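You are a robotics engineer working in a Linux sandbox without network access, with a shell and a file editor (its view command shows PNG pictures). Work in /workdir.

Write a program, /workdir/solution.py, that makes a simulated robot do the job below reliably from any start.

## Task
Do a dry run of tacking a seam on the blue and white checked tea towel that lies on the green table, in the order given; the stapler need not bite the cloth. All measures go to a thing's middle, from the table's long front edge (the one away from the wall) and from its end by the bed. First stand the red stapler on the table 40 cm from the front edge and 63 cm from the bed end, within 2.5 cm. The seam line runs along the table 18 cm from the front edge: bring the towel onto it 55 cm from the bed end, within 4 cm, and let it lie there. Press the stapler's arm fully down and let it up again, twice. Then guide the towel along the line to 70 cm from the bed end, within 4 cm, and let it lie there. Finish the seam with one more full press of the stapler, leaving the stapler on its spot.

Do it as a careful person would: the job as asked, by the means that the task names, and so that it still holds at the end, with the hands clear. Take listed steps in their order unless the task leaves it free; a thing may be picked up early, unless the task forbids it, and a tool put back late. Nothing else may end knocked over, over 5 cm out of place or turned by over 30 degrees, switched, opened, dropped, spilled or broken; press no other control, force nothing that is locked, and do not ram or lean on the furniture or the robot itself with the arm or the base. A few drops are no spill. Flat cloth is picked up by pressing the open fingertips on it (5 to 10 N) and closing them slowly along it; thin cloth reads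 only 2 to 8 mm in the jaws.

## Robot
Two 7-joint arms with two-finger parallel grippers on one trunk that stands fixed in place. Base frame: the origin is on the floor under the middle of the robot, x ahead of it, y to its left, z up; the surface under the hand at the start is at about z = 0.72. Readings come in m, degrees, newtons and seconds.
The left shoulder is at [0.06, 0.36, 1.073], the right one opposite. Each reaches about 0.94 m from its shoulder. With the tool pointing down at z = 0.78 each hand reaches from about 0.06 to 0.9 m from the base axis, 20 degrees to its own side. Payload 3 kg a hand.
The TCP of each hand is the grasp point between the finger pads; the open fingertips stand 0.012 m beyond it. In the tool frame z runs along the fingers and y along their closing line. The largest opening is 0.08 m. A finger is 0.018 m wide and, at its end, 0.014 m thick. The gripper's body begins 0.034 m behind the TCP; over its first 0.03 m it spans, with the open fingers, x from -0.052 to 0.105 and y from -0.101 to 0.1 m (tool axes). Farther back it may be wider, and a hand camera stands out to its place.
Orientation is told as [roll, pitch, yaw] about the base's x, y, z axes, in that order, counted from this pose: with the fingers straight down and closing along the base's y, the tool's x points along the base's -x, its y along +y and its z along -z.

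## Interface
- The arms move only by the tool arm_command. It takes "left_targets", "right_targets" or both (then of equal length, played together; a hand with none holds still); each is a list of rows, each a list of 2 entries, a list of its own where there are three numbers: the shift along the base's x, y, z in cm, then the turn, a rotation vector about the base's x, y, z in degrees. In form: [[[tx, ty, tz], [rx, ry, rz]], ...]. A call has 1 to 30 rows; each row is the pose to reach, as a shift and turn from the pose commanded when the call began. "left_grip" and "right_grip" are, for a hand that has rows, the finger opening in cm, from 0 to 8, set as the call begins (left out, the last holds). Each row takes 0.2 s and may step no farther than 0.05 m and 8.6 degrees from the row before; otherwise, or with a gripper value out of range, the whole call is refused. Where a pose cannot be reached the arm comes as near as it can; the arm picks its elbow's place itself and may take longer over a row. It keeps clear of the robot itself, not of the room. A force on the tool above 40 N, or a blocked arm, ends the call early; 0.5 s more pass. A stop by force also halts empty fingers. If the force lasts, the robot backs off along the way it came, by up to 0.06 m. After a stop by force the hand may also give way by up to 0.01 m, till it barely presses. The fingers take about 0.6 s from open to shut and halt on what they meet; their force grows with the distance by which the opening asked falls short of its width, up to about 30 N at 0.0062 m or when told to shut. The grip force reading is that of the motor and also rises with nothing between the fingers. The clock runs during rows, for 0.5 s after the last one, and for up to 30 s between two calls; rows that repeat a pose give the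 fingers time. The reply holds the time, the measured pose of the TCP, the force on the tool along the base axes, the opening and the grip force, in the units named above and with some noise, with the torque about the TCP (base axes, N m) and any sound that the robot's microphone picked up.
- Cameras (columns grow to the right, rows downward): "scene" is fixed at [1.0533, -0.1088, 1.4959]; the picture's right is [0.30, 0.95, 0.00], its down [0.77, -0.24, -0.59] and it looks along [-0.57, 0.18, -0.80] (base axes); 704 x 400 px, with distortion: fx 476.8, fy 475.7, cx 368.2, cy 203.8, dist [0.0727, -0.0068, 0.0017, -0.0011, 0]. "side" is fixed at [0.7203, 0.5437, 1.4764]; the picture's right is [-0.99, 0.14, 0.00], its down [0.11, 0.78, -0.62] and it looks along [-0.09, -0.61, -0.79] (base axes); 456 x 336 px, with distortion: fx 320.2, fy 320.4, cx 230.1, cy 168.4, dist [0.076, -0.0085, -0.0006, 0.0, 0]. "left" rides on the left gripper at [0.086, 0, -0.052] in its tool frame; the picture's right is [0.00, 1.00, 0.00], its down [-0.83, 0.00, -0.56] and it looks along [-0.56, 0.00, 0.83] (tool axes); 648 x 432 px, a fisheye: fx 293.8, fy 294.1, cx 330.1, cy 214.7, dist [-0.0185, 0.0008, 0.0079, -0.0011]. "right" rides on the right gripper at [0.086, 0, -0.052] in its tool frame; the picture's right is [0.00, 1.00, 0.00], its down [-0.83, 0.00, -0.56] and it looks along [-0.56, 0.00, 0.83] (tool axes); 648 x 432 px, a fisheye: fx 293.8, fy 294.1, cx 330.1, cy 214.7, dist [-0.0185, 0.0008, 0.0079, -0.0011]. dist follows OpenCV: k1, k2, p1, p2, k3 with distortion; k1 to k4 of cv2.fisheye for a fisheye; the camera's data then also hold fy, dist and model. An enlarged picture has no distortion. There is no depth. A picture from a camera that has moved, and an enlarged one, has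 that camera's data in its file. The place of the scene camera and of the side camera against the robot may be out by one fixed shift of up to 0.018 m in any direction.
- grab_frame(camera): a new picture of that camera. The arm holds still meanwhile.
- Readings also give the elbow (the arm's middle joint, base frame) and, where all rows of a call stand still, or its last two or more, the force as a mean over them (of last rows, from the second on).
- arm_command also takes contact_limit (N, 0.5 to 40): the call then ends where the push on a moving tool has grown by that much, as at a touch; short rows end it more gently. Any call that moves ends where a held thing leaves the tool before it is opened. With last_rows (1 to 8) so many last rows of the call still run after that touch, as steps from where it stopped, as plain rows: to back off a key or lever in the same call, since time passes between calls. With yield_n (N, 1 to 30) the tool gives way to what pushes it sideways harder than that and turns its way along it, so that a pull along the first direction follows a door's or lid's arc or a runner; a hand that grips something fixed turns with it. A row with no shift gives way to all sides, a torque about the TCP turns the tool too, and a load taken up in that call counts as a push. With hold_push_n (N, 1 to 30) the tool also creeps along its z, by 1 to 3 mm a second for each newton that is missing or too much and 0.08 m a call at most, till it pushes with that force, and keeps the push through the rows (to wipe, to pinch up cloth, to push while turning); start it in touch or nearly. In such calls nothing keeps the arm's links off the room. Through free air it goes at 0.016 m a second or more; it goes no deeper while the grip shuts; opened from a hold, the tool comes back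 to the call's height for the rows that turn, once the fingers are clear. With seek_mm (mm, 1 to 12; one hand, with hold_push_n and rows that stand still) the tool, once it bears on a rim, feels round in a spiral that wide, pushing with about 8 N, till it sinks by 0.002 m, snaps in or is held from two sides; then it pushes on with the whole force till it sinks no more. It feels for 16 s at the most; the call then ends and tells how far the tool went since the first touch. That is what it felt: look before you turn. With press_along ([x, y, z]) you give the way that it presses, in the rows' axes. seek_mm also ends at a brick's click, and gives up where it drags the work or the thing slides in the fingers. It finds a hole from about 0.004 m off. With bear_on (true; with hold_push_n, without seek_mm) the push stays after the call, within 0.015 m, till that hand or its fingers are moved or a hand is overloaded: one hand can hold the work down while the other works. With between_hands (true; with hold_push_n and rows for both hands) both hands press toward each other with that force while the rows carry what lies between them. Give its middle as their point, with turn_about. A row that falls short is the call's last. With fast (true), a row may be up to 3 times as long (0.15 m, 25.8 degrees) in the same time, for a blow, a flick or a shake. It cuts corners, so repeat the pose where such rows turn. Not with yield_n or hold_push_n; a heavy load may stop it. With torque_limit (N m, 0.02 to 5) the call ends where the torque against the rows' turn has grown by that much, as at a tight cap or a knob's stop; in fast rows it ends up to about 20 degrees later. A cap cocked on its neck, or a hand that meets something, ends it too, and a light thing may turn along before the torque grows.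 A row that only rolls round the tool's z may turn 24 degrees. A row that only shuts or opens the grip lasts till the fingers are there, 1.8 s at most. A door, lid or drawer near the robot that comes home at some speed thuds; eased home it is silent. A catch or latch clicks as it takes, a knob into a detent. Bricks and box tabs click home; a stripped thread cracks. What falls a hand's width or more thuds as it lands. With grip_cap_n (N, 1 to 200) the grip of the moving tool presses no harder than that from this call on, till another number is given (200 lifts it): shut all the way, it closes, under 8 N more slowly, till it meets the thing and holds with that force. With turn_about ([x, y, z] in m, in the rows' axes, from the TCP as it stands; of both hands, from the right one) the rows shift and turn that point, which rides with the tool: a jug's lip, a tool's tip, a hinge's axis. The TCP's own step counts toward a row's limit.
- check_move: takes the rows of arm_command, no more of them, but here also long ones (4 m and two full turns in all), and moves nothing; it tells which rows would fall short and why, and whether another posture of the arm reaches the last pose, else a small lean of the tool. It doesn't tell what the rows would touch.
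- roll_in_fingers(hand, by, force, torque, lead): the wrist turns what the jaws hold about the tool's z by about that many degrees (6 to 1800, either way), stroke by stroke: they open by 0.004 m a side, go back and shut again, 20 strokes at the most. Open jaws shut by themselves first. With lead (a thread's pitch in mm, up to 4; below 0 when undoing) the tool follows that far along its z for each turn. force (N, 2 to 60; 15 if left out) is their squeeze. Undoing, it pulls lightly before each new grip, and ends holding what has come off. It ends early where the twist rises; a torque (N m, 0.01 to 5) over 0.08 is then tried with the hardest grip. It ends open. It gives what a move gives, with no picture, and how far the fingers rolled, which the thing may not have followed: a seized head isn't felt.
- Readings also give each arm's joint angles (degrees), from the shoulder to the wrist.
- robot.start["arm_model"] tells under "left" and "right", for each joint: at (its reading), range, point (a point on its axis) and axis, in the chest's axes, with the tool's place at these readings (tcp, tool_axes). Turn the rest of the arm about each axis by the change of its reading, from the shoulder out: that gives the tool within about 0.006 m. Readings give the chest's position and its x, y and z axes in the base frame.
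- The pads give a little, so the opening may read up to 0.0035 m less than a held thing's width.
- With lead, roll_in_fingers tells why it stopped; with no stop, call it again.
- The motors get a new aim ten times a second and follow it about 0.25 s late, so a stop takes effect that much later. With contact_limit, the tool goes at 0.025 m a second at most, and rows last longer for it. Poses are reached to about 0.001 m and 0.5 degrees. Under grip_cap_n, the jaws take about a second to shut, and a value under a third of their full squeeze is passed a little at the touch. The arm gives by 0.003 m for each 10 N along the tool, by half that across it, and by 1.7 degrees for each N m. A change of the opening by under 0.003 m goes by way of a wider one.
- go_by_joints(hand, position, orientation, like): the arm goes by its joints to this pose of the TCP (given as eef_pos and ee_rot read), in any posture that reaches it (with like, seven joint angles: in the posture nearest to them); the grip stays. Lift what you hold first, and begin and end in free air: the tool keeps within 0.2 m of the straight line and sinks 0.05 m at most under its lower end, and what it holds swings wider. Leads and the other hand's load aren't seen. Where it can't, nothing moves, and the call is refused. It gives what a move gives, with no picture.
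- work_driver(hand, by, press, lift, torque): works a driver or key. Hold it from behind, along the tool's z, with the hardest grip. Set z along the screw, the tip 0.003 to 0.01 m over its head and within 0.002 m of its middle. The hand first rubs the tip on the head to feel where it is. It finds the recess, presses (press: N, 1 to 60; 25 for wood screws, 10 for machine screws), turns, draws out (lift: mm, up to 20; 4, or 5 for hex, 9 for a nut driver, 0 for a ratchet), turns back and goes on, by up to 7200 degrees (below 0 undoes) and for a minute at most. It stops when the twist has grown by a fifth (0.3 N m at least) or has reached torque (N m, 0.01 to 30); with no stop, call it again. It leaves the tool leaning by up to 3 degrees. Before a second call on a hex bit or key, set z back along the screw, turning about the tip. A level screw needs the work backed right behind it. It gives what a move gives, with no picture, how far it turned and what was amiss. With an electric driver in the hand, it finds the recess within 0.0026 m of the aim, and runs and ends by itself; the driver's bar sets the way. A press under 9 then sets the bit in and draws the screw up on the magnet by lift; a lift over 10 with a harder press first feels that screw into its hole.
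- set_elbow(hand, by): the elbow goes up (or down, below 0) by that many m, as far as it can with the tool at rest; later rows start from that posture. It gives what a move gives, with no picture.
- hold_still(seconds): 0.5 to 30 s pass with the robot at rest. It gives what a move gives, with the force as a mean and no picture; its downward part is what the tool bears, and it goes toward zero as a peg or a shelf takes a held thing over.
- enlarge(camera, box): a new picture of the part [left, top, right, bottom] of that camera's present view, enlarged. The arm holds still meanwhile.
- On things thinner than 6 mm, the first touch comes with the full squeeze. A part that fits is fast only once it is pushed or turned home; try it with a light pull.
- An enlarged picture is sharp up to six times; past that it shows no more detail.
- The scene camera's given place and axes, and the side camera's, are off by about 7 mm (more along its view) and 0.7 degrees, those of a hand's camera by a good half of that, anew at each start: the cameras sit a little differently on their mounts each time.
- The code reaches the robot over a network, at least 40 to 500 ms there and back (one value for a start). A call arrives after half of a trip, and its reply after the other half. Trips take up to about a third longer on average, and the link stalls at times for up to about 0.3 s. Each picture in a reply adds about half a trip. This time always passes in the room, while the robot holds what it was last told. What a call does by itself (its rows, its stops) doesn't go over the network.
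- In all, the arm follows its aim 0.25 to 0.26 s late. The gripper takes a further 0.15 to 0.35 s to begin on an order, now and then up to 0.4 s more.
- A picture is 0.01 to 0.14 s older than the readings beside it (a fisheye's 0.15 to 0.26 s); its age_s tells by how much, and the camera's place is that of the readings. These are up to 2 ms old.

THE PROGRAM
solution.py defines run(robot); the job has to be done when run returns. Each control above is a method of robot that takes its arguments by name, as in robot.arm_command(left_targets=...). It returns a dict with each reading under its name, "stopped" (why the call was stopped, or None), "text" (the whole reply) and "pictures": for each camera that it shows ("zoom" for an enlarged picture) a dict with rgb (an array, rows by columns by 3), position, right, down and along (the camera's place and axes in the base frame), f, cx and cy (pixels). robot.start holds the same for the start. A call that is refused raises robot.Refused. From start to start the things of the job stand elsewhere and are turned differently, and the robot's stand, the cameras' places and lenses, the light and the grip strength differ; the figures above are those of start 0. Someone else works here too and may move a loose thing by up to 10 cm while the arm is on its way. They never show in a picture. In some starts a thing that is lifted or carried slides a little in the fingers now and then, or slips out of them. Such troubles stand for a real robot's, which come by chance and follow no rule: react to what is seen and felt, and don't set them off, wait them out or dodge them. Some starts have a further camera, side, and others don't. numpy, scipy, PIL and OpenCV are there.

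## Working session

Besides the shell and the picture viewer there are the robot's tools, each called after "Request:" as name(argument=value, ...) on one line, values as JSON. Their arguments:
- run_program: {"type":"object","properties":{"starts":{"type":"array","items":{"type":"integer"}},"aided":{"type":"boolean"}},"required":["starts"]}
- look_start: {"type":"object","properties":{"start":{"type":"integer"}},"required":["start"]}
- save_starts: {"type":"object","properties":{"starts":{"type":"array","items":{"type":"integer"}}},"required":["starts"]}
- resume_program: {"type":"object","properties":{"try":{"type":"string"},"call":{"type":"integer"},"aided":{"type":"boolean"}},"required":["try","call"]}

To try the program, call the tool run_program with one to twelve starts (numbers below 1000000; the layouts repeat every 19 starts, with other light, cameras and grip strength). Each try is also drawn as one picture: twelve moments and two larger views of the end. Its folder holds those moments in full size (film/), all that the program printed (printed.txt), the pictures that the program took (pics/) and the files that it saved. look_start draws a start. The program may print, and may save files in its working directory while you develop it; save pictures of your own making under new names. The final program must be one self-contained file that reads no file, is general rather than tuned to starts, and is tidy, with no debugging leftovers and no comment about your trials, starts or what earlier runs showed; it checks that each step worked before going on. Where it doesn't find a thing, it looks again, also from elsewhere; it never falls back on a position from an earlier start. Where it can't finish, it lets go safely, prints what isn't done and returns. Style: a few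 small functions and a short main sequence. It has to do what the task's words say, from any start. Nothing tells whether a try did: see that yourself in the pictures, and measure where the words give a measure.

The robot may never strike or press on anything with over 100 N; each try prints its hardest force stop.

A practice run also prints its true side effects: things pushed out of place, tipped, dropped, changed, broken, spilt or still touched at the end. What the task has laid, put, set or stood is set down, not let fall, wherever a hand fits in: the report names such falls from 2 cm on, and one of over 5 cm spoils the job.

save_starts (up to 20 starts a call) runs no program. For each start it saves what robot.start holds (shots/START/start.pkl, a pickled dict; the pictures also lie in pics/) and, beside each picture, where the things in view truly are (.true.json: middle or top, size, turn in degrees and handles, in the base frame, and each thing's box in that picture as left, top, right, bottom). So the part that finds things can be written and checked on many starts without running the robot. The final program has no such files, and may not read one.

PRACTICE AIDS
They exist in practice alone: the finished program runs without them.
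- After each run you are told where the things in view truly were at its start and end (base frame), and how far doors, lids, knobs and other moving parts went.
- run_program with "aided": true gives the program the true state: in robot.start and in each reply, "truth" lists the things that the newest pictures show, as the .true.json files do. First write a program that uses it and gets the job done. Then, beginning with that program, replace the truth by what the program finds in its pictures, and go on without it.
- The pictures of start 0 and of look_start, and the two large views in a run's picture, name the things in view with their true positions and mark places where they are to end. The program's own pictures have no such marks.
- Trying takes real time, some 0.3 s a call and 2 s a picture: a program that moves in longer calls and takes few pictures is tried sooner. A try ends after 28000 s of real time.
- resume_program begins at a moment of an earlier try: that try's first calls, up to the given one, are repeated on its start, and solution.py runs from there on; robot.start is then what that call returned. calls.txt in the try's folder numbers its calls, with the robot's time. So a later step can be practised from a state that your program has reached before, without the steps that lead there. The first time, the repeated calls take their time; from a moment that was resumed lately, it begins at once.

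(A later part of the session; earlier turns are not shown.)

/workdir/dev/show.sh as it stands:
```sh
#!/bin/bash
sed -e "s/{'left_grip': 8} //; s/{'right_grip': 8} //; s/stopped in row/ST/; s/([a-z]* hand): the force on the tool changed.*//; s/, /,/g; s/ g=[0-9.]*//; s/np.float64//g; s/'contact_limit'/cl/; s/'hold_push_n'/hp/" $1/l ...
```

Request:
run_program(starts=[2014,2016,2009,126,127,128,129,130,131,132], aided=true)

```text
start 2014: the program ran to its end; ended at 187 s after 108 calls; force stops 0; side effects: none; picture: runs/022_start2014/film.png
truly, at the start (base frame, m): stapler middle [0.708, -0.157, 0.736], turned 0.0 degrees; green table top [0.767, 0.035, 0.72], turned -90.0 degrees; tea towel middle [0.61, 0.342, 0.723], its own corners [[0.443, 0.456, 0.721], [0.445, 0.451, 0.723], [0.452, 0.452, 0.724], [0.456, 0.452, 0.726]], 26% lying open; stapler arm middle [0.709, -0.157, 0.761], turned to -0.0 degrees (shut 0.0, open 9.0); index card middle [0.715, -0.274, 0.72], turned -88.0 degrees; index card middle [0.808, -0.279, 0.72], turned -94.0 degrees
truly, at the end (base frame, m): stapler middle [0.806, 0.024, 0.736], turned -70.0 degrees; green table top [0.767, 0.035, 0.72], turned -90.0 degrees; tea towel middle [0.581, -0.046, 0.723], its own corners [[0.414, 0.066, 0.721], [0.416, 0.061, 0.723], [0.422, 0.063, 0.724], [0.427, 0.063, 0.726]], 26% lying open; stapler arm middle [0.807, 0.023, 0.761], turned to -0.0 degrees (shut 0.0, open 9.0)
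truly, parts that move: stapler arm turns from 0 (shut) to 9 (open) degrees: -0 at the start, -0 to 9 on the way, -0 at the end; front half of issue eighteen turns from 0 (shut) to 178 (open) degrees: -0 at the start, -0 to -0 on the way, -0 at the end; front half of issue sixteen turns from 0 (shut) to 178 (open) degrees: -0 at the start, -0 to -0 on the way, -0 at the end; front half of issue seventeen turns from 0 (shut) to 178 (open) degrees: -0 at the start, -0 to -0 on the way, -0 at the end; front half of issue fifteen turns from 0 (shut) to 178 (open) degrees: -0 at the start, -0 to -0 on the way, -0 at the end; front half of issue fourteen turns from 0 (shut) to 178 (open) degrees: -0 at the start, -0 to -0 on the way, -0 at the end

start 2016: the program ran to its end; ended at 140 s after 83 calls; force stops 0; side effects: none; picture: runs/022_start2016/film.png
truly, at the start (base frame, m): stapler middle [0.54, -0.118, 0.736], turned 0.0 degrees; green table top [0.717, 0.135, 0.72], turned -90.0 degrees; tea towel middle [0.56, 0.442, 0.723], its own corners [[0.393, 0.556, 0.721], [0.395, 0.551, 0.723], [0.402, 0.552, 0.724], [0.406, 0.552, 0.726]], 26% lying open; stapler arm middle [0.541, -0.118, 0.761], turned to -0.0 degrees (shut 0.0, open 9.0); index card middle [0.704, -0.26, 0.72], turned -88.0 degrees; index card middle [0.797, -0.265, 0.72], turned -94.0 degrees; rubber stamp middle [0.874, -0.27, 0.759], turned -82.0 degrees; ink pad middle [0.789, -0.41, 0.728], turned -90.0 degrees; plastic basket middle [1.004, -0.32, 0.769], turned -88.0 degrees
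truly, at the end (base frame, m): stapler middle [0.753, 0.114, 0.736], turned -87.0 degrees; green table top [0.717, 0.135, 0.72], turned -90.0 degrees; tea towel middle [0.531, 0.058, 0.723], its own corners [[0.366, 0.173, 0.721], [0.367, 0.169, 0.723], [0.374, 0.17, 0.724], [0.379, 0.17, 0.726]], 26% lying open; stapler arm middle [0.753, 0.113, 0.761], turned to -0.0 degrees (shut 0.0, open 9.0)
truly, parts that move: stapler arm turns from 0 (shut) to 9 (open) degrees: -0 at the start, -0 to 9 on the way, -0 at the end; front half of issue eighteen turns from 0 (shut) to 178 (open) degrees: -0 at the start, -0 to -0 on the way, -0 at the end; front half of issue sixteen turns from 0 (shut) to 178 (open) degrees: -0 at the start, -0 to -0 on the way, -0 at the end; front half of issue seventeen turns from 0 (shut) to 178 (open) degrees: -0 at the start, -0 to -0 on the way, -0 at the end; front half of issue fifteen turns from 0 (shut) to 178 (open) degrees: -0 at the start, -0 to -0 on the way, -0 at the end; front half of issue fourteen turns from 0 (shut) to 178 (open) degrees: -0 at the start, -0 to -0 on the way, -0 at the end

start 2009: the program ran to its end; ended at 171 s after 92 calls; force stops 0; side effects: none; picture: runs/022_start2009/film.png
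truly, at the start (base frame, m): stapler middle [0.463, -0.406, 0.736], turned 0.0 degrees; green table top [0.717, 0.085, 0.72], turned -90.0 degrees; tea towel middle [0.56, 0.392, 0.723], its own corners [[0.393, 0.506, 0.721], [0.395, 0.501, 0.723], [0.402, 0.502, 0.724], [0.406, 0.502, 0.726]], 26% lying open; stapler arm middle [0.464, -0.406, 0.761], turned to -0.0 degrees (shut 0.0, open 9.0); index card middle [0.665, -0.262, 0.72], turned -88.0 degrees; ink pad middle [0.75, -0.412, 0.728], turned -90.0 degrees; index card middle [0.758, -0.267, 0.72], turned -94.0 degrees; rubber stamp middle [0.835, -0.272, 0.759], turned -82.0 degrees
truly, at the end (base frame, m): stapler middle [0.754, 0.075, 0.736], turned 78.0 degrees; green table top [0.717, 0.085, 0.72], turned -90.0 degrees; tea towel middle [0.526, 0.007, 0.723], its own corners [[0.36, 0.121, 0.721], [0.362, 0.116, 0.723], [0.368, 0.117, 0.724], [0.373, 0.117, 0.726]], 26% lying open; stapler arm middle [0.755, 0.076, 0.761], turned to -0.0 degrees (shut 0.0, open 9.0)
truly, parts that move: stapler arm turns from 0 (shut) to 9 (open) degrees: -0 at the start, -0 to 9 on the way, -0 at the end; front half of issue eighteen turns from 0 (shut) to 178 (open) degrees: -0 at the start, -0 to -0 on the way, -0 at the end; front half of issue sixteen turns from 0 (shut) to 178 (open) degrees: -0 at the start, -0 to -0 on the way, -0 at the end; front half of issue seventeen turns from 0 (shut) to 178 (open) degrees: -0 at the start, -0 to -0 on the way, -0 at the end; front half of issue fifteen turns from 0 (shut) to 178 (open) degrees: -0 at the start, -0 to -0 on the way, -0 at the end; front half of issue fourteen turns from 0 (shut) to 178 (open) degrees: -0 at the start, -0 to -0 on the way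, -0 at the end

start 126: the program ran to its end; ended at 167 s after 99 calls; force stops 0; side effects: none; picture: runs/022_start126/film.png
truly, at the start (base frame, m): stapler middle [0.457, 0.138, 0.736], turned 0.0 degrees; green table top [0.717, 0.085, 0.72], turned -90.0 degrees; tea towel middle [0.56, 0.392, 0.723], its own corners [[0.393, 0.506, 0.721], [0.395, 0.501, 0.723], [0.402, 0.502, 0.724], [0.406, 0.502, 0.726]], 26% lying open; stapler arm middle [0.458, 0.138, 0.761], turned to -0.0 degrees (shut 0.0, open 9.0); index card middle [0.665, -0.114, 0.72], turned -88.0 degrees; index card middle [0.758, -0.119, 0.72], turned -94.0 degrees; ink pad middle [0.75, -0.264, 0.728], turned -90.0 degrees; rubber stamp middle [0.835, -0.124, 0.759], turned -82.0 degrees
truly, at the end (base frame, m): stapler middle [0.754, 0.072, 0.736], turned -86.0 degrees; green table top [0.717, 0.085, 0.72], turned -90.0 degrees; tea towel middle [0.53, 0.005, 0.723], its own corners [[0.363, 0.118, 0.721], [0.365, 0.114, 0.723], [0.371, 0.115, 0.724], [0.376, 0.115, 0.726]], 26% lying open; stapler arm middle [0.754, 0.07, 0.761], turned to -0.0 degrees (shut 0.0, open 9.0)
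truly, parts that move: stapler arm turns from 0 (shut) to 9 (open) degrees: -0 at the start, -0 to 9 on the way, -0 at the end; front half of issue eighteen turns from 0 (shut) to 178 (open) degrees: -0 at the start, -0 to -0 on the way, -0 at the end; front half of issue sixteen turns from 0 (shut) to 178 (open) degrees: -0 at the start, -0 to -0 on the way, -0 at the end; front half of issue seventeen turns from 0 (shut) to 178 (open) degrees: -0 at the start, -0 to -0 on the way, -0 at the end; front half of issue fifteen turns from 0 (shut) to 178 (open) degrees: -0 at the start, -0 to -0 on the way, -0 at the end; front half of issue fourteen turns from 0 (shut) to 178 (open) degrees: -0 at the start, -0 to -0 on the way, -0 at the end

start 127: the program ran to its end; ended at 183 s after 109 calls; force stops 0; side effects: none; picture: runs/022_start127/film.png
truly, at the start (base frame, m): stapler middle [0.659, 0.026, 0.736], turned 0.0 degrees; green table top [0.667, 0.135, 0.72], turned -90.0 degrees; tea towel middle [0.51, 0.442, 0.723], its own corners [[0.343, 0.556, 0.721], [0.345, 0.551, 0.723], [0.352, 0.552, 0.724], [0.356, 0.552, 0.726]], 26% lying open; stapler arm middle [0.66, 0.026, 0.761], turned to -0.0 degrees (shut 0.0, open 9.0); ink pad middle [0.7, -0.219, 0.728], turned -90.0 degrees; index card middle [0.615, -0.069, 0.72], turned -88.0 degrees; index card middle [0.708, -0.074, 0.72], turned -94.0 degrees; rubber stamp middle [0.785, -0.079, 0.759], turned -82.0 degrees; plastic basket middle [0.915, -0.129, 0.769], turned -88.0 degrees
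truly, at the end (base frame, m): stapler middle [0.707, 0.112, 0.736], turned -86.0 degrees; green table top [0.667, 0.135, 0.72], turned -90.0 degrees; tea towel middle [0.481, 0.056, 0.723], its own corners [[0.315, 0.17, 0.721], [0.317, 0.165, 0.723], [0.323, 0.166, 0.724], [0.328, 0.166, 0.726]], 26% lying open; stapler arm middle [0.707, 0.111, 0.761], turned to -0.0 degrees (shut 0.0, open 9.0)
truly, parts that move: stapler arm turns from 0 (shut) to 9 (open) degrees: -0 at the start, -0 to 9 on the way, -0 at the end; front half of issue eighteen turns from 0 (shut) to 178 (open) degrees: -0 at the start, -0 to -0 on the way, -0 at the end; front half of issue sixteen turns from 0 (shut) to 178 (open) degrees: -0 at the start, -0 to -0 on the way, -0 at the end; front half of issue seventeen turns from 0 (shut) to 178 (open) degrees: -0 at the start, -0 to -0 on the way, -0 at the end; front half of issue fifteen turns from 0 (shut) to 178 (open) degrees: -0 at the start, -0 to -0 on the way, -0 at the end; front half of issue fourteen turns from 0 (shut) to 178 (open) degrees: -0 at the start, -0 to -0 on the way, -0 at the end

start 128: the program ran to its end; ended at 201 s after 107 calls; force stops 0; side effects: none; picture: runs/022_start128/film.png
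truly, at the start (base frame, m): stapler middle [0.463, -0.406, 0.736], turned 0.0 degrees; green table top [0.717, 0.085, 0.72], turned -90.0 degrees; tea towel middle [0.56, 0.392, 0.723], its own corners [[0.393, 0.506, 0.721], [0.395, 0.501, 0.723], [0.402, 0.502, 0.724], [0.406, 0.502, 0.726]], 26% lying open; stapler arm middle [0.464, -0.406, 0.761], turned to -0.0 degrees (shut 0.0, open 9.0); index card middle [0.665, -0.262, 0.72], turned -88.0 degrees; index card middle [0.758, -0.267, 0.72], turned -94.0 degrees; ink pad middle [0.75, -0.412, 0.728], turned -90.0 degrees; front half of issue eighteen middle [0.95, 0.245, 0.724], turned to -0.0 degrees (shut 0.0, open 178.0); magazine middle [0.95, 0.245, 0.721], turned -87.0 degrees; rubber stamp middle [0.835, -0.272, 0.759], turned -82.0 degrees
truly, at the end (base frame, m): stapler middle [0.758, 0.061, 0.736], turned 78.0 degrees; green table top [0.717, 0.085, 0.72], turned -90.0 degrees; tea towel middle [0.529, 0.011, 0.723], its own corners [[0.364, 0.126, 0.721], [0.366, 0.121, 0.723], [0.372, 0.122, 0.724], [0.377, 0.122, 0.726]], 27% lying open; stapler arm middle [0.759, 0.062, 0.761], turned to -0.0 degrees (shut 0.0, open 9.0)
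truly, parts that move: stapler arm turns from 0 (shut) to 9 (open) degrees: -0 at the start, -0 to 9 on the way, -0 at the end; front half of issue eighteen turns from 0 (shut) to 178 (open) degrees: -0 at the start, -0 to -0 on the way, -0 at the end; front half of issue sixteen turns from 0 (shut) to 178 (open) degrees: -0 at the start, -0 to -0 on the way, -0 at the end; front half of issue seventeen turns from 0 (shut) to 178 (open) degrees: -0 at the start, -0 to -0 on the way, -0 at the end; front half of issue fifteen turns from 0 (shut) to 178 (open) degrees: -0 at the start, -0 to -0 on the way, -0 at the end; front half of issue fourteen turns from 0 (shut) to 178 (open) degrees: -0 at the start, -0 to -0 on the way, -0 at the end

start 129: the program ran to its end; ended at 184 s after 99 calls; force stops 0; side effects: none; picture: runs/022_start129/film.png
truly, at the start (base frame, m): stapler middle [0.526, -0.23, 0.736], turned 0.0 degrees; green table top [0.767, 0.085, 0.72], turned -90.0 degrees; tea towel middle [0.61, 0.392, 0.723], its own corners [[0.443, 0.506, 0.721], [0.445, 0.501, 0.723], [0.452, 0.502, 0.724], [0.456, 0.502, 0.726]], 26% lying open; stapler arm middle [0.527, -0.23, 0.761], turned to -0.0 degrees (shut 0.0, open 9.0); ink pad middle [0.8, -0.283, 0.728], turned -90.0 degrees; index card middle [0.715, -0.133, 0.72], turned -88.0 degrees; index card middle [0.808, -0.138, 0.72], turned -94.0 degrees; rubber stamp middle [0.885, -0.143, 0.759], turned -82.0 degrees
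truly, at the end (base frame, m): stapler middle [0.802, 0.068, 0.736], turned -86.0 degrees; green table top [0.767, 0.085, 0.72], turned -90.0 degrees; tea towel middle [0.578, 0.004, 0.723], its own corners [[0.41, 0.116, 0.721], [0.412, 0.112, 0.723], [0.419, 0.113, 0.724], [0.423, 0.113, 0.726]], 26% lying open; stapler arm middle [0.802, 0.066, 0.761], turned to -0.0 degrees (shut 0.0, open 9.0)
truly, parts that move: stapler arm turns from 0 (shut) to 9 (open) degrees: -0 at the start, -0 to 9 on the way, -0 at the end; front half of issue eighteen turns from 0 (shut) to 178 (open) degrees: -0 at the start, -0 to -0 on the way, -0 at the end; front half of issue sixteen turns from 0 (shut) to 178 (open) degrees: -0 at the start, -0 to -0 on the way, -0 at the end; front half of issue seventeen turns from 0 (shut) to 178 (open) degrees: -0 at the start, -0 to -0 on the way, -0 at the end; front half of issue fifteen turns from 0 (shut) to 178 (open) degrees: -0 at the start, -0 to -0 on the way, -0 at the end; front half of issue fourteen turns from 0 (shut) to 178 (open) degrees: -0 at the start, -0 to -0 on the way, -0 at the end

start 130: the program ran to its end; ended at 175 s after 91 calls; force stops 0; side effects: none; picture: runs/022_start130/film.png
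truly, at the start (base frame, m): stapler middle [0.435, -0.455, 0.736], turned 0.0 degrees; green table top [0.716, 0.086, 0.72], turned -90.0 degrees; tea towel middle [0.56, 0.392, 0.723], its own corners [[0.393, 0.506, 0.721], [0.395, 0.501, 0.723], [0.402, 0.502, 0.724], [0.406, 0.502, 0.726]], 26% lying open; stapler arm middle [0.436, -0.455, 0.761], turned to -0.0 degrees (shut 0.0, open 9.0); index card middle [0.635, -0.31, 0.72], turned -88.0 degrees; index card middle [0.728, -0.315, 0.72], turned -94.0 degrees; ink pad middle [0.72, -0.46, 0.728], turned -90.0 degrees; rubber stamp middle [0.805, -0.32, 0.759], turned -82.0 degrees; front half of issue eighteen middle [0.95, 0.245, 0.724], turned to -0.0 degrees (shut 0.0, open 178.0); magazine middle [0.95, 0.245, 0.721], turned -87.0 degrees
truly, at the end (base frame, m): stapler middle [0.754, 0.074, 0.736], turned 85.0 degrees; green table top [0.716, 0.086, 0.72], turned -90.0 degrees; tea towel middle [0.524, 0.005, 0.723], its own corners [[0.358, 0.12, 0.721], [0.36, 0.115, 0.723], [0.367, 0.116, 0.724], [0.372, 0.116, 0.726]], 26% lying open; stapler arm middle [0.754, 0.075, 0.761], turned to -0.0 degrees (shut 0.0, open 9.0)
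truly, parts that move: stapler arm turns from 0 (shut) to 9 (open) degrees: -0 at the start, -0 to 9 on the way, -0 at the end; front half of issue eighteen turns from 0 (shut) to 178 (open) degrees: -0 at the start, -0 to -0 on the way, -0 at the end; front half of issue sixteen turns from 0 (shut) to 178 (open) degrees: -0 at the start, -0 to -0 on the way, -0 at the end; front half of issue seventeen turns from 0 (shut) to 178 (open) degrees: -0 at the start, -0 to -0 on the way, -0 at the end; front half of issue fifteen turns from 0 (shut) to 178 (open) degrees: -0 at the start, -0 to -0 on the way, -0 at the end; front half of issue fourteen turns from 0 (shut) to 178 (open) degrees: -0 at the start, -0 to -0 on the way, -0 at the end

start 131: the program ran to its end; ended at 177 s after 88 calls; force stops 0; side effects: none; picture: runs/022_start131/film.png
truly, at the start (base frame, m): stapler middle [0.705, 0.115, 0.736], turned 0.0 degrees; green table top [0.767, 0.086, 0.72], turned -90.0 degrees; tea towel middle [0.61, 0.392, 0.723], its own corners [[0.443, 0.506, 0.721], [0.445, 0.501, 0.723], [0.452, 0.502, 0.724], [0.456, 0.502, 0.726]], 26% lying open; stapler arm middle [0.706, 0.115, 0.761], turned to -0.0 degrees (shut 0.0, open 9.0); index card middle [0.715, -0.125, 0.72], turned -88.0 degrees; ink pad middle [0.8, -0.275, 0.728], turned -90.0 degrees; index card middle [0.808, -0.13, 0.72], turned -94.0 degrees; rubber stamp middle [0.885, -0.135, 0.759], turned -82.0 degrees
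truly, at the end (base frame, m): stapler middle [0.807, 0.074, 0.736], turned -85.0 degrees; green table top [0.767, 0.086, 0.72], turned -90.0 degrees; tea towel middle [0.581, 0.005, 0.723], its own corners [[0.416, 0.121, 0.721], [0.418, 0.116, 0.723], [0.424, 0.117, 0.724], [0.429, 0.117, 0.726]], 26% lying open; stapler arm middle [0.807, 0.072, 0.761], turned to -0.0 degrees (shut 0.0, open 9.0)
truly, parts that move: stapler arm turns from 0 (shut) to 9 (open) degrees: -0 at the start, -0 to 9 on the way, -0 at the end; front half of issue eighteen turns from 0 (shut) to 178 (open) degrees: -0 at the start, -0 to -0 on the way, -0 at the end; front half of issue sixteen turns from 0 (shut) to 178 (open) degrees: -0 at the start, -0 to -0 on the way, -0 at the end; front half of issue seventeen turns from 0 (shut) to 178 (open) degrees: -0 at the start, -0 to -0 on the way, -0 at the end; front half of issue fifteen turns from 0 (shut) to 178 (open) degrees: -0 at the start, -0 to -0 on the way, -0 at the end; front half of issue fourteen turns from 0 (shut) to 178 (open) degrees: -0 at the start, -0 to -0 on the way, -0 at the end

start 132: the program ran to its end; ended at 200 s after 108 calls; force stops 0; side effects: none; picture: runs/022_start132/film.png
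truly, at the start (base frame, m): stapler middle [0.45, -0.091, 0.736], turned 0.0 degrees; green table top [0.667, 0.135, 0.72], turned -90.0 degrees; tea towel middle [0.51, 0.442, 0.723], its own corners [[0.343, 0.556, 0.721], [0.345, 0.551, 0.723], [0.352, 0.552, 0.724], [0.356, 0.552, 0.726]], 26% lying open; stapler arm middle [0.451, -0.091, 0.761], turned to -0.0 degrees (shut 0.0, open 9.0); index card middle [0.615, -0.215, 0.72], turned -88.0 degrees; index card middle [0.708, -0.22, 0.72], turned -94.0 degrees; rubber stamp middle [0.785, -0.225, 0.759], turned -82.0 degrees; ink pad middle [0.7, -0.365, 0.728], turned -90.0 degrees
truly, at the end (base frame, m): stapler middle [0.704, 0.115, 0.736], turned 85.0 degrees; green table top [0.667, 0.135, 0.72], turned -90.0 degrees; tea towel middle [0.48, 0.054, 0.723], its own corners [[0.315, 0.171, 0.721], [0.317, 0.166, 0.723], [0.323, 0.167, 0.724], [0.328, 0.167, 0.726]], 26% lying open; stapler arm middle [0.704, 0.116, 0.761], turned to -0.0 degrees (shut 0.0, open 9.0)
truly, parts that move: stapler arm turns from 0 (shut) to 9 (open) degrees: -0 at the start, -0 to 9 on the way, -0 at the end; front half of issue eighteen turns from 0 (shut) to 178 (open) degrees: -0 at the start, -0 to -0 on the way, -0 at the end; front half of issue sixteen turns from 0 (shut) to 178 (open) degrees: -0 at the start, -0 to -0 on the way, -0 at the end; front half of issue seventeen turns from 0 (shut) to 178 (open) degrees: -0 at the start, -0 to -0 on the way, -0 at the end; front half of issue fifteen turns from 0 (shut) to 178 (open) degrees: -0 at the start, -0 to -0 on the way, -0 at the end; front half of issue fourteen turns from 0 (shut) to 178 (open) degrees: -0 at the start, -0 to -0 on the way, -0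 at the end
```

```bash
cd /workdir && python dev/summ.py 022
```

```text
126 12 t=166.7 carry-l STOP: in row 3 (left hand): the held thing left the tool; the commanded pose is now t carry-l slide (S[1. 4.] W[-4.  5.]) press-l:0.7747/15N press-l:0.7747/16N slide (S[2. 5.] W[-1.  8.]) press-l:0.7749/14N 
127 13 t=182.9 carry-l see_stapler None carry-l STOP: in row 10 (left hand): the held thing left the tool; the commanded pose is now  carry-l slide (S[ 4. -6.] W[-3.  7.]) press-l:0.7743/14N press-l:0.7745/14N slide (S[ 5. -6.] W[-1.  8.]) press-l:0.7743/15N 
128 14 t=200.9 carry-r STOP: in row 4 (right hand): the held thing left the tool; the commanded pose is now  carry-r carry-r slide (S[ 6. -6.] W[-1.  8.]) press-r:0.7750/15N press-r:0.7754/16N slide (S[ 6. -6.] W[-2. 14.]) press-r:0.7751/16N 
129 15 t=183.8 carry-r carry-l slide (S[-1. -1.] W[-4.  5.]) press-l:0.7750/14N press-l:0.7745/15N slide (S[0. 0.] W[-4.  6.]) press-l:0.7742/13N 
130 16 t=174.6 carry-r slide (S[1. 6.] W[-3.  6.]) press-r:0.7742/15N press-r:0.7740/16N slide (S[2. 6.] W[-7.  8.]) press-r:0.7734/17N 
131 17 t=176.8 MOVED-stapler[ 27. -65.] carry-l slide (S[4. 6.] W[-3.  8.]) press-l:0.7749/15N press-l:0.7743/15N slide (S[4. 6.] W[-1.  8.]) press-l:0.7749/15N 
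132 18 t=199.6 carry-r slide MOVED-stapler[  7. -12.] MOVED-stapler[ 21. -37.] (S[ 29. -50.] W[-4.  8.]) MOVED-stapler[  6. -11.] carry-r press-r:0.7756/15N (S[ 2. -2.] W[ -4. 158.]) press-r:0.7759/16N slide (S[ 2. -2.] W[-2.  7.]) press-r:0.7750/16N 
2009 14 t=170.7 carry-r slide (S[2. 8.] W[-5.  6.]) press-r:0.7748/16N press-r:0.7746/15N slide (S[2. 8.] W[-5. 10.]) press-r:0.7748/14N 
2014 0 t=187.0 carry-r carry-l STOP: in row 18 (left hand): the held thing left the tool; the commanded pose is now  carry-l slide (S[3. 8.] W[-1.  5.]) press-l:0.7741/15N press-l:0.7745/15N slide (S[4. 7.] W[-1.  7.]) press-l:0.7740/14N 
2016 2 t=140.2 carry-l slide (S[ 0. -2.] W[-5.  8.]) press-l:0.7744/15N press-l:0.7747/16N slide (S[ 1. -3.] W[-0. 11.]) press-l:0.7747/14N 
```

```bash
cd /workdir && for s in 126 127 128 2014; do echo "#### $s"; bash dev/show.sh runs/022_start$s | grep -B3 -A7 "held thing\|ST [0-9]* (.*the h" | cut -c1-200; done; echo; bash dev/show.sh runs/022_start132 | grep -A14 -m1 ">> press"
```

```text
#### 126
t=32.8 l n=9 {cl: 4} p=[0.4605,0.1386,0.7662] r=[-0.1,-19.6,-0.2] F=[0.7,-0.4,-0.3] o=0.0801 J=[-6,29,26,138,-103,18,117]  
t=34.8 l n=4 {'left_grip': 0} p=[0.4604,0.1385,0.7658] r=[-0.2,-19.8,-0.1] F=[0.1,-0.5,-0.4] o=0.0355 J=[-6,29,26,138,-104,18,117]  
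t=36.2 l n=4 {} p=[0.46,0.1379,0.8013] r=[-0.3,-20.0,-0.1] F=[-1.2,0.9,0.7] o=0.0365 J=[-6,22,28,142,-95,16,110]  
t=37.4 l n=26 {} p=[0.4782,0.1331,0.8004] r=[-0.2,-19.9,-5.4] F=[0.0,0.2,-1.5] o=0.0001 J=[-7,24,27,139,-94,14,102] ST 3 (left hand): the held thing left the tool; the commanded pose is now the  
t=39.2 l n=2 p=[0.4781,0.1329,0.8004] r=[-0.2,-19.9,-5.4] F=[-0.1,0.0,0.2] o=0.0798 J=[-7,24,27,139,-94,14,102]  
t=40.4 l n=3 {} p=[0.4776,0.1329,0.8501] r=[-0.2,-19.9,-5.4] F=[-0.2,-0.1,0.1] o=0.0798 J=[-10,14,31,145,-75,12,86]  
== carry_stapler Stapler([0.4782 0.1331],-5.4,0.0,T0)
t=41.2 l n=1 p=[0.4589,0.1349,0.8219] r=[-0.2,-20.1,-5.4] F=[-0.4,0.4,0.0] o=0.0798 J=[-6,18,27,144,-90,12,100]  
   pic left stapler [0.446,0.137,0.736] 1.0 0 tea towel [0.56,0.392,0.723]  
== see_stapler Stapler([0.4439 0.1369],0.1,0.5,T0)
t=42.3 l n=1 p=[0.4237,0.1387,0.8196] r=[0.0,-20.1,0.2] F=[-0.4,0.2,-0.2] o=0.0798 J=[-5,15,28,148,-92,14,111]  
#### 127
t=42.8 l n=9 {cl: 4} p=[0.5665,0.0356,0.7675] r=[0.1,-20.1,2.2] F=[0.4,-0.4,0.8] o=0.0797 J=[34,37,-5,120,-51,10,82]  
t=44.9 l n=4 {'left_grip': 0} p=[0.5665,0.0359,0.7675] r=[0.3,-20.1,2.2] F=[0.6,-0.3,0.4] o=0.0354 J=[34,37,-5,120,-50,11,82]  
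t=46.4 l n=4 {} p=[0.5667,0.0356,0.804] r=[0.2,-20.1,2.2] F=[0.0,-0.4,-1.6] o=0.0354 J=[32,32,-2,122,-47,14,78]  
t=48.9 l n=14 {} p=[0.6432,0.0834,0.8009] r=[0.6,-19.6,-46.7] F=[1.4,1.6,-1.1] o=0.0002 J=[-8,43,30,114,-44,13,6] ST 10 (left hand): the held thing left the tool; the commanded pose is now the 
t=50.7 l n=2 p=[0.6422,0.0807,0.8018] r=[0.6,-19.7,-46.9] F=[0.7,-0.9,0.1] o=0.0798 J=[-8,43,30,114,-44,13,6]  
t=52.0 l n=3 {} p=[0.6417,0.0818,0.8526] r=[0.6,-19.7,-46.8] F=[0.0,-0.3,0.4] o=0.0798 J=[-14,37,36,117,-39,18,3]  
== carry_stapler Stapler([0.6432 0.0834],-46.7,0.0,T0)
t=53.0 l n=1 p=[0.6282,0.0965,0.8195] r=[0.2,-20.0,-46.7] F=[-0.1,1.1,-0.8] o=0.0798 J=[-12,39,32,120,-42,12,4]  
   pic left stapler [0.599,0.056,0.736] -19.0 0 tea towel [0.51,0.442,0.723]  
== see_stapler Stapler([0.591  0.0501],-18.0,0.6,T0)
t=54.8 l n=4 p=[0.5759,0.0565,0.8215] r=[-0.6,-20.2,-17.7] F=[0.0,0.0,0.3] o=0.0798 J=[19,29,6,126,-45,7,50]  
#### 128
t=24.6 r n=2 {} p=[0.4621,-0.4063,0.8013] r=[-0.3,-20.2,-0.5] F=[-0.2,-0.1,0.5] o=0.0799 J=[41,21,-34,147,119,9,-107]  
t=27.0 r n=9 {cl: 4} p=[0.4641,-0.4059,0.7666] r=[-0.3,-20.2,-0.5] F=[-0.2,-0.2,-0.4] o=0.0799 J=[42,29,-35,144,127,14,-112]  
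t=29.5 r n=4 {'right_grip': 0} p=[0.4639,-0.406,0.7665] r=[-0.2,-20.2,-0.5] F=[0.1,0.2,-0.9] o=0.0355 J=[42,29,-35,144,126,14,-112]  
t=31.5 r n=4 {} p=[0.4632,-0.4053,0.8031] r=[-0.2,-20.2,-0.4] F=[-0.7,-0.5,-0.2] o=0.0001 J=[41,21,-34,147,119,8,-106] ST 4 (right hand): the held thing left the tool; the commanded pose is now the 
t=33.0 r n=2 p=[0.4632,-0.4054,0.8031] r=[-0.2,-20.2,-0.4] F=[-0.6,-0.1,0.0] o=0.0801 J=[41,21,-34,147,119,8,-106]  
t=34.4 r n=3 {} p=[0.4633,-0.4048,0.8538] r=[-0.2,-20.2,-0.4] F=[0.4,-0.3,0.1] o=0.0801 J=[38,8,-30,154,93,0,-84]  
== carry_stapler Stapler([ 0.4633 -0.4062],-0.3,0.7,T0)
t=35.3 r n=1 p=[0.4429,-0.4083,0.8218] r=[0.0,-20.0,-0.5] F=[0.0,-0.7,-0.1] o=0.0801 J=[43,14,-37,151,116,6,-106]  
   pic right stapler [0.46,-0.407,0.736] 0.0 0 tea towel [0.56,0.392,0.723]  
== see_stapler Stapler([ 0.4601 -0.4081],-0.7,0.7,T0)
>> carry_stapler
#### 2014
t=54.1 l n=10 {cl: 4} p=[0.567,0.018,0.7653] r=[0.3,-19.8,0.3] F=[-0.2,-0.4,-0.1] o=0.08 J=[34,38,-3,117,-50,12,80]  
t=56.1 l n=4 {'left_grip': 0} p=[0.567,0.0176,0.7652] r=[0.3,-19.7,0.3] F=[1.2,-1.2,-0.3] o=0.0359 J=[34,38,-2,117,-50,12,80]  
t=57.5 l n=4 {} p=[0.5675,0.0184,0.8027] r=[0.3,-19.7,0.3] F=[0.8,0.0,-1.8] o=0.0359 J=[31,33,1,120,-46,15,76]  
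t=61.6 l n=20 {} p=[0.7624,0.0235,0.8023] r=[-0.5,-19.6,-57.1] F=[0.2,0.6,-1.3] o=0.0001 J=[-4,64,38,78,-35,34,-19] ST 18 (left hand): the held thing left the tool; the commanded pose is now the 
t=63.2 l n=2 p=[0.7613,0.0236,0.8022] r=[-0.5,-19.7,-57.1] F=[0.2,-0.2,0.5] o=0.08 J=[-4,64,38,78,-35,34,-19]  
t=64.4 l n=3 {} p=[0.7618,0.0234,0.8512] r=[-0.4,-19.7,-57.1] F=[0.1,-0.1,-0.8] o=0.08 J=[-6,59,40,80,-33,37,-19]  
== carry_stapler Stapler([0.7624 0.0235],-57.1,0.0,T0)
t=65.2 l n=1 p=[0.7508,0.0404,0.8229] r=[0.0,-20.2,-57.3] F=[0.5,-0.8,0.2] o=0.08 J=[-7,59,38,85,-34,32,-19]  
   pic left stapler [0.715,0.026,0.736] -45.0 0 tea towel [0.61,0.342,0.723]  
== see_stapler Stapler([0.7122 0.0271],-45.5,0.6,T0)
t=66.5 l n=2 p=[0.6987,0.042,0.822] r=[0.1,-20.0,-45.2] F=[-0.2,-0.5,-0.2] o=0.08 J=[-4,48,31,100,-36,21,1]  

>> press_stapler
t=84.8 r n=3 {'right_grip': 0} p=[0.7021,0.0768,0.8056] r=[-0.3,-11.9,84.7] F=[0.0,0.2,0.1] o=0.0 J=[1,72,51,69,-48,53,-34]  
t=85.8 r n=2 {} p=[0.7022,0.0768,0.8059] r=[-0.3,-11.9,84.7] F=[0.9,0.0,-0.7] o=0.0 J=[1,72,51,69,-48,53,-34]  
t=89.4 r n=15 {cl: 2} p=[0.7016,0.0759,0.7786] r=[-0.3,-11.9,84.7] F=[0.1,0.8,-0.3] o=0.0 J=[2,74,49,67,-49,51,-34]  
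t=91.2 r n=6 {} p=[0.7037,0.0753,0.8081] r=[-0.4,-11.9,84.7] F=[0.6,-0.8,0.0] o=0.0 J=[1,71,50,69,-47,53,-34]  
== press_stapler np.False_
t=92.8 r n=2 p=[0.7044,0.1001,0.8211] r=[0.2,-19.9,85.1] F=[0.8,-0.1,0.1] o=0.0799 J=[0,73,54,69,-45,48,-37]  
   pic right stapler [0.737,0.056,0.736] 76.0 0 tea towel [0.478,0.205,0.723]  
== see_stapler Stapler([0.746  0.0709],75.7,2.4,T0)
t=94.0 r n=2 p=[0.7401,0.0521,0.8204] r=[0.0,-20.1,75.9] F=[0.8,-0.6,-0.1] o=0.0799 J=[-4,73,52,69,-46,46,-31]  
   pic right stapler [0.737,0.056,0.736] 76.0 0 tea towel [0.478,0.205,0.723]  
== see_stapler Stapler([0.7416 0.0602],76.2,0.7,T0)
>> carry_stapler
t=95.4 r n=2 {} p=[0.7419,0.0601,0.8012] r=[-0.1,-20.1,76.0] F=[0.6,0.5,0.1] o=0.0799 J=[-2,75,51,66,-46,46,-32]  
t=98.0 r n=9 {cl: 4} p=[0.7415,0.06,0.7659] r=[-0.1,-20.1,76.0] F=[0.3,-0.3,0.2] o=0.0799 J=[0,79,50,63,-46,44,-33]  
```

```bash
cd /workdir && cp dev/main.py solution.py && cp dev/main.py dev/main_v3.py && grep -c truth solution.py; python -m pyflakes solution.py 2>&1 | head; bash dev/show.sh runs/022_start127 | sed -n 14,40p | cut -c1-170
```

```text
0
python3.13: No module named pyflakes
   pic left stapler [0.659,0.026,0.736] 0.0 0 tea towel [0.51,0.442,0.723]  
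== see_stapler Stapler([0.6577 0.0204],-0.7,0.7,T0)
>> carry_stapler
t=21.3 l n=2 {} p=[0.658,0.0193,0.8005] r=[0.2,-19.9,-0.7] F=[-0.5,-0.6,1.1] o=0.0802 J=[26,42,2,105,-35,19,59]  
t=23.7 l n=9 {cl: 4} p=[0.6573,0.0212,0.7681] r=[0.1,-20.0,-0.7] F=[0.8,0.7,-0.3] o=0.0802 J=[28,46,0,103,-36,16,61]  
t=26.1 l n=4 {'left_grip': 0} p=[0.6577,0.0212,0.767] r=[0.1,-20.0,-0.7] F=[0.2,0.3,1.1] o=0.0 J=[28,46,0,103,-36,16,61]  
t=28.0 l n=2 p=[0.6577,0.0211,0.767] r=[0.1,-20.0,-0.7] F=[-0.3,0.9,0.5] o=0.0797 J=[28,46,0,103,-36,16,61]  
t=29.2 l n=3 {} p=[0.6567,0.0226,0.8175] r=[0.1,-20.0,-0.7] F=[0.5,-0.1,-0.5] o=0.0797 J=[26,39,3,106,-34,20,58]  
== carry_stapler Stapler([0.6577 0.0204],-0.7,0.7,T0)
t=30.1 l n=1 p=[0.6372,0.02,0.821] r=[0.1,-20.1,-0.6] F=[0.7,0.4,-0.3] o=0.0797 J=[28,37,2,110,-35,19,60]  
   pic left stapler [0.568,0.042,0.736] 3.0 0 tea towel [0.51,0.442,0.723]  
== see_stapler None
t=31.6 l n=2 p=[0.6374,0.021,0.8815] r=[0.1,-19.9,-0.7] F=[1.1,0.6,-0.7] o=0.0797 J=[25,30,5,112,-31,24,56]  
t=34.3 l n=10 p=[0.3573,-0.1352,1.0836] r=[-0.1,2.7,0.0] F=[1.0,0.4,-0.3] o=0.0797 J=[34,6,25,110,0,66,59]  
   pic left stapler [0.568,0.042,0.736] 3.0 0 tea towel [0.51,0.442,0.723]  
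== see_stapler Stapler([0.5665 0.0387],2.5,0.9,T0)
t=37.3 l n=9 p=[0.5475,0.0366,0.8771] r=[-0.2,-19.6,2.3] F=[0.1,-0.5,-0.4] o=0.0797 J=[28,20,5,128,-40,20,70]  
t=38.4 l n=2 p=[0.5455,0.0382,0.8227] r=[-0.3,-20.2,2.8] F=[-1.6,0.4,1.0] o=0.0797 J=[32,27,-1,127,-48,14,80]  
   pic left stapler [0.568,0.042,0.736] 3.0 0 tea towel [0.51,0.442,0.723]  
== see_stapler Stapler([0.5672 0.0367],2.1,0.6,T0)
>> carry_stapler
t=40.2 l n=3 {} p=[0.5669,0.0376,0.799] r=[0.2,-20.1,2.2] F=[0.3,0.7,-0.3] o=0.0797 J=[32,32,-2,122,-48,13,78]  
t=42.8 l n=9 {cl: 4} p=[0.5665,0.0356,0.7675] r=[0.1,-20.1,2.2] F=[0.4,-0.4,0.8] o=0.0797 J=[34,37,-5,120,-51,10,82]  
t=44.9 l n=4 {'left_grip': 0} p=[0.5665,0.0359,0.7675] r=[0.3,-20.1,2.2] F=[0.6,-0.3,0.4] o=0.0354 J=[34,37,-5,120,-50,11,82]  
t=46.4 l n=4 {} p=[0.5667,0.0356,0.804] r=[0.2,-20.1,2.2] F=[0.0,-0.4,-1.6] o=0.0354 J=[32,32,-2,122,-47,14,78]  
t=48.9 l n=14 {} p=[0.6432,0.0834,0.8009] r=[0.6,-19.6,-46.7] F=[1.4,1.6,-1.1] o=0.0002 J=[-8,43,30,114,-44,13,6] ST 10 (left hand): the held thing left the tool; the com
t=50.7 l n=2 p=[0.6422,0.0807,0.8018] r=[0.6,-19.7,-46.9] F=[0.7,-0.9,0.1] o=0.0798 J=[-8,43,30,114,-44,13,6]  
```

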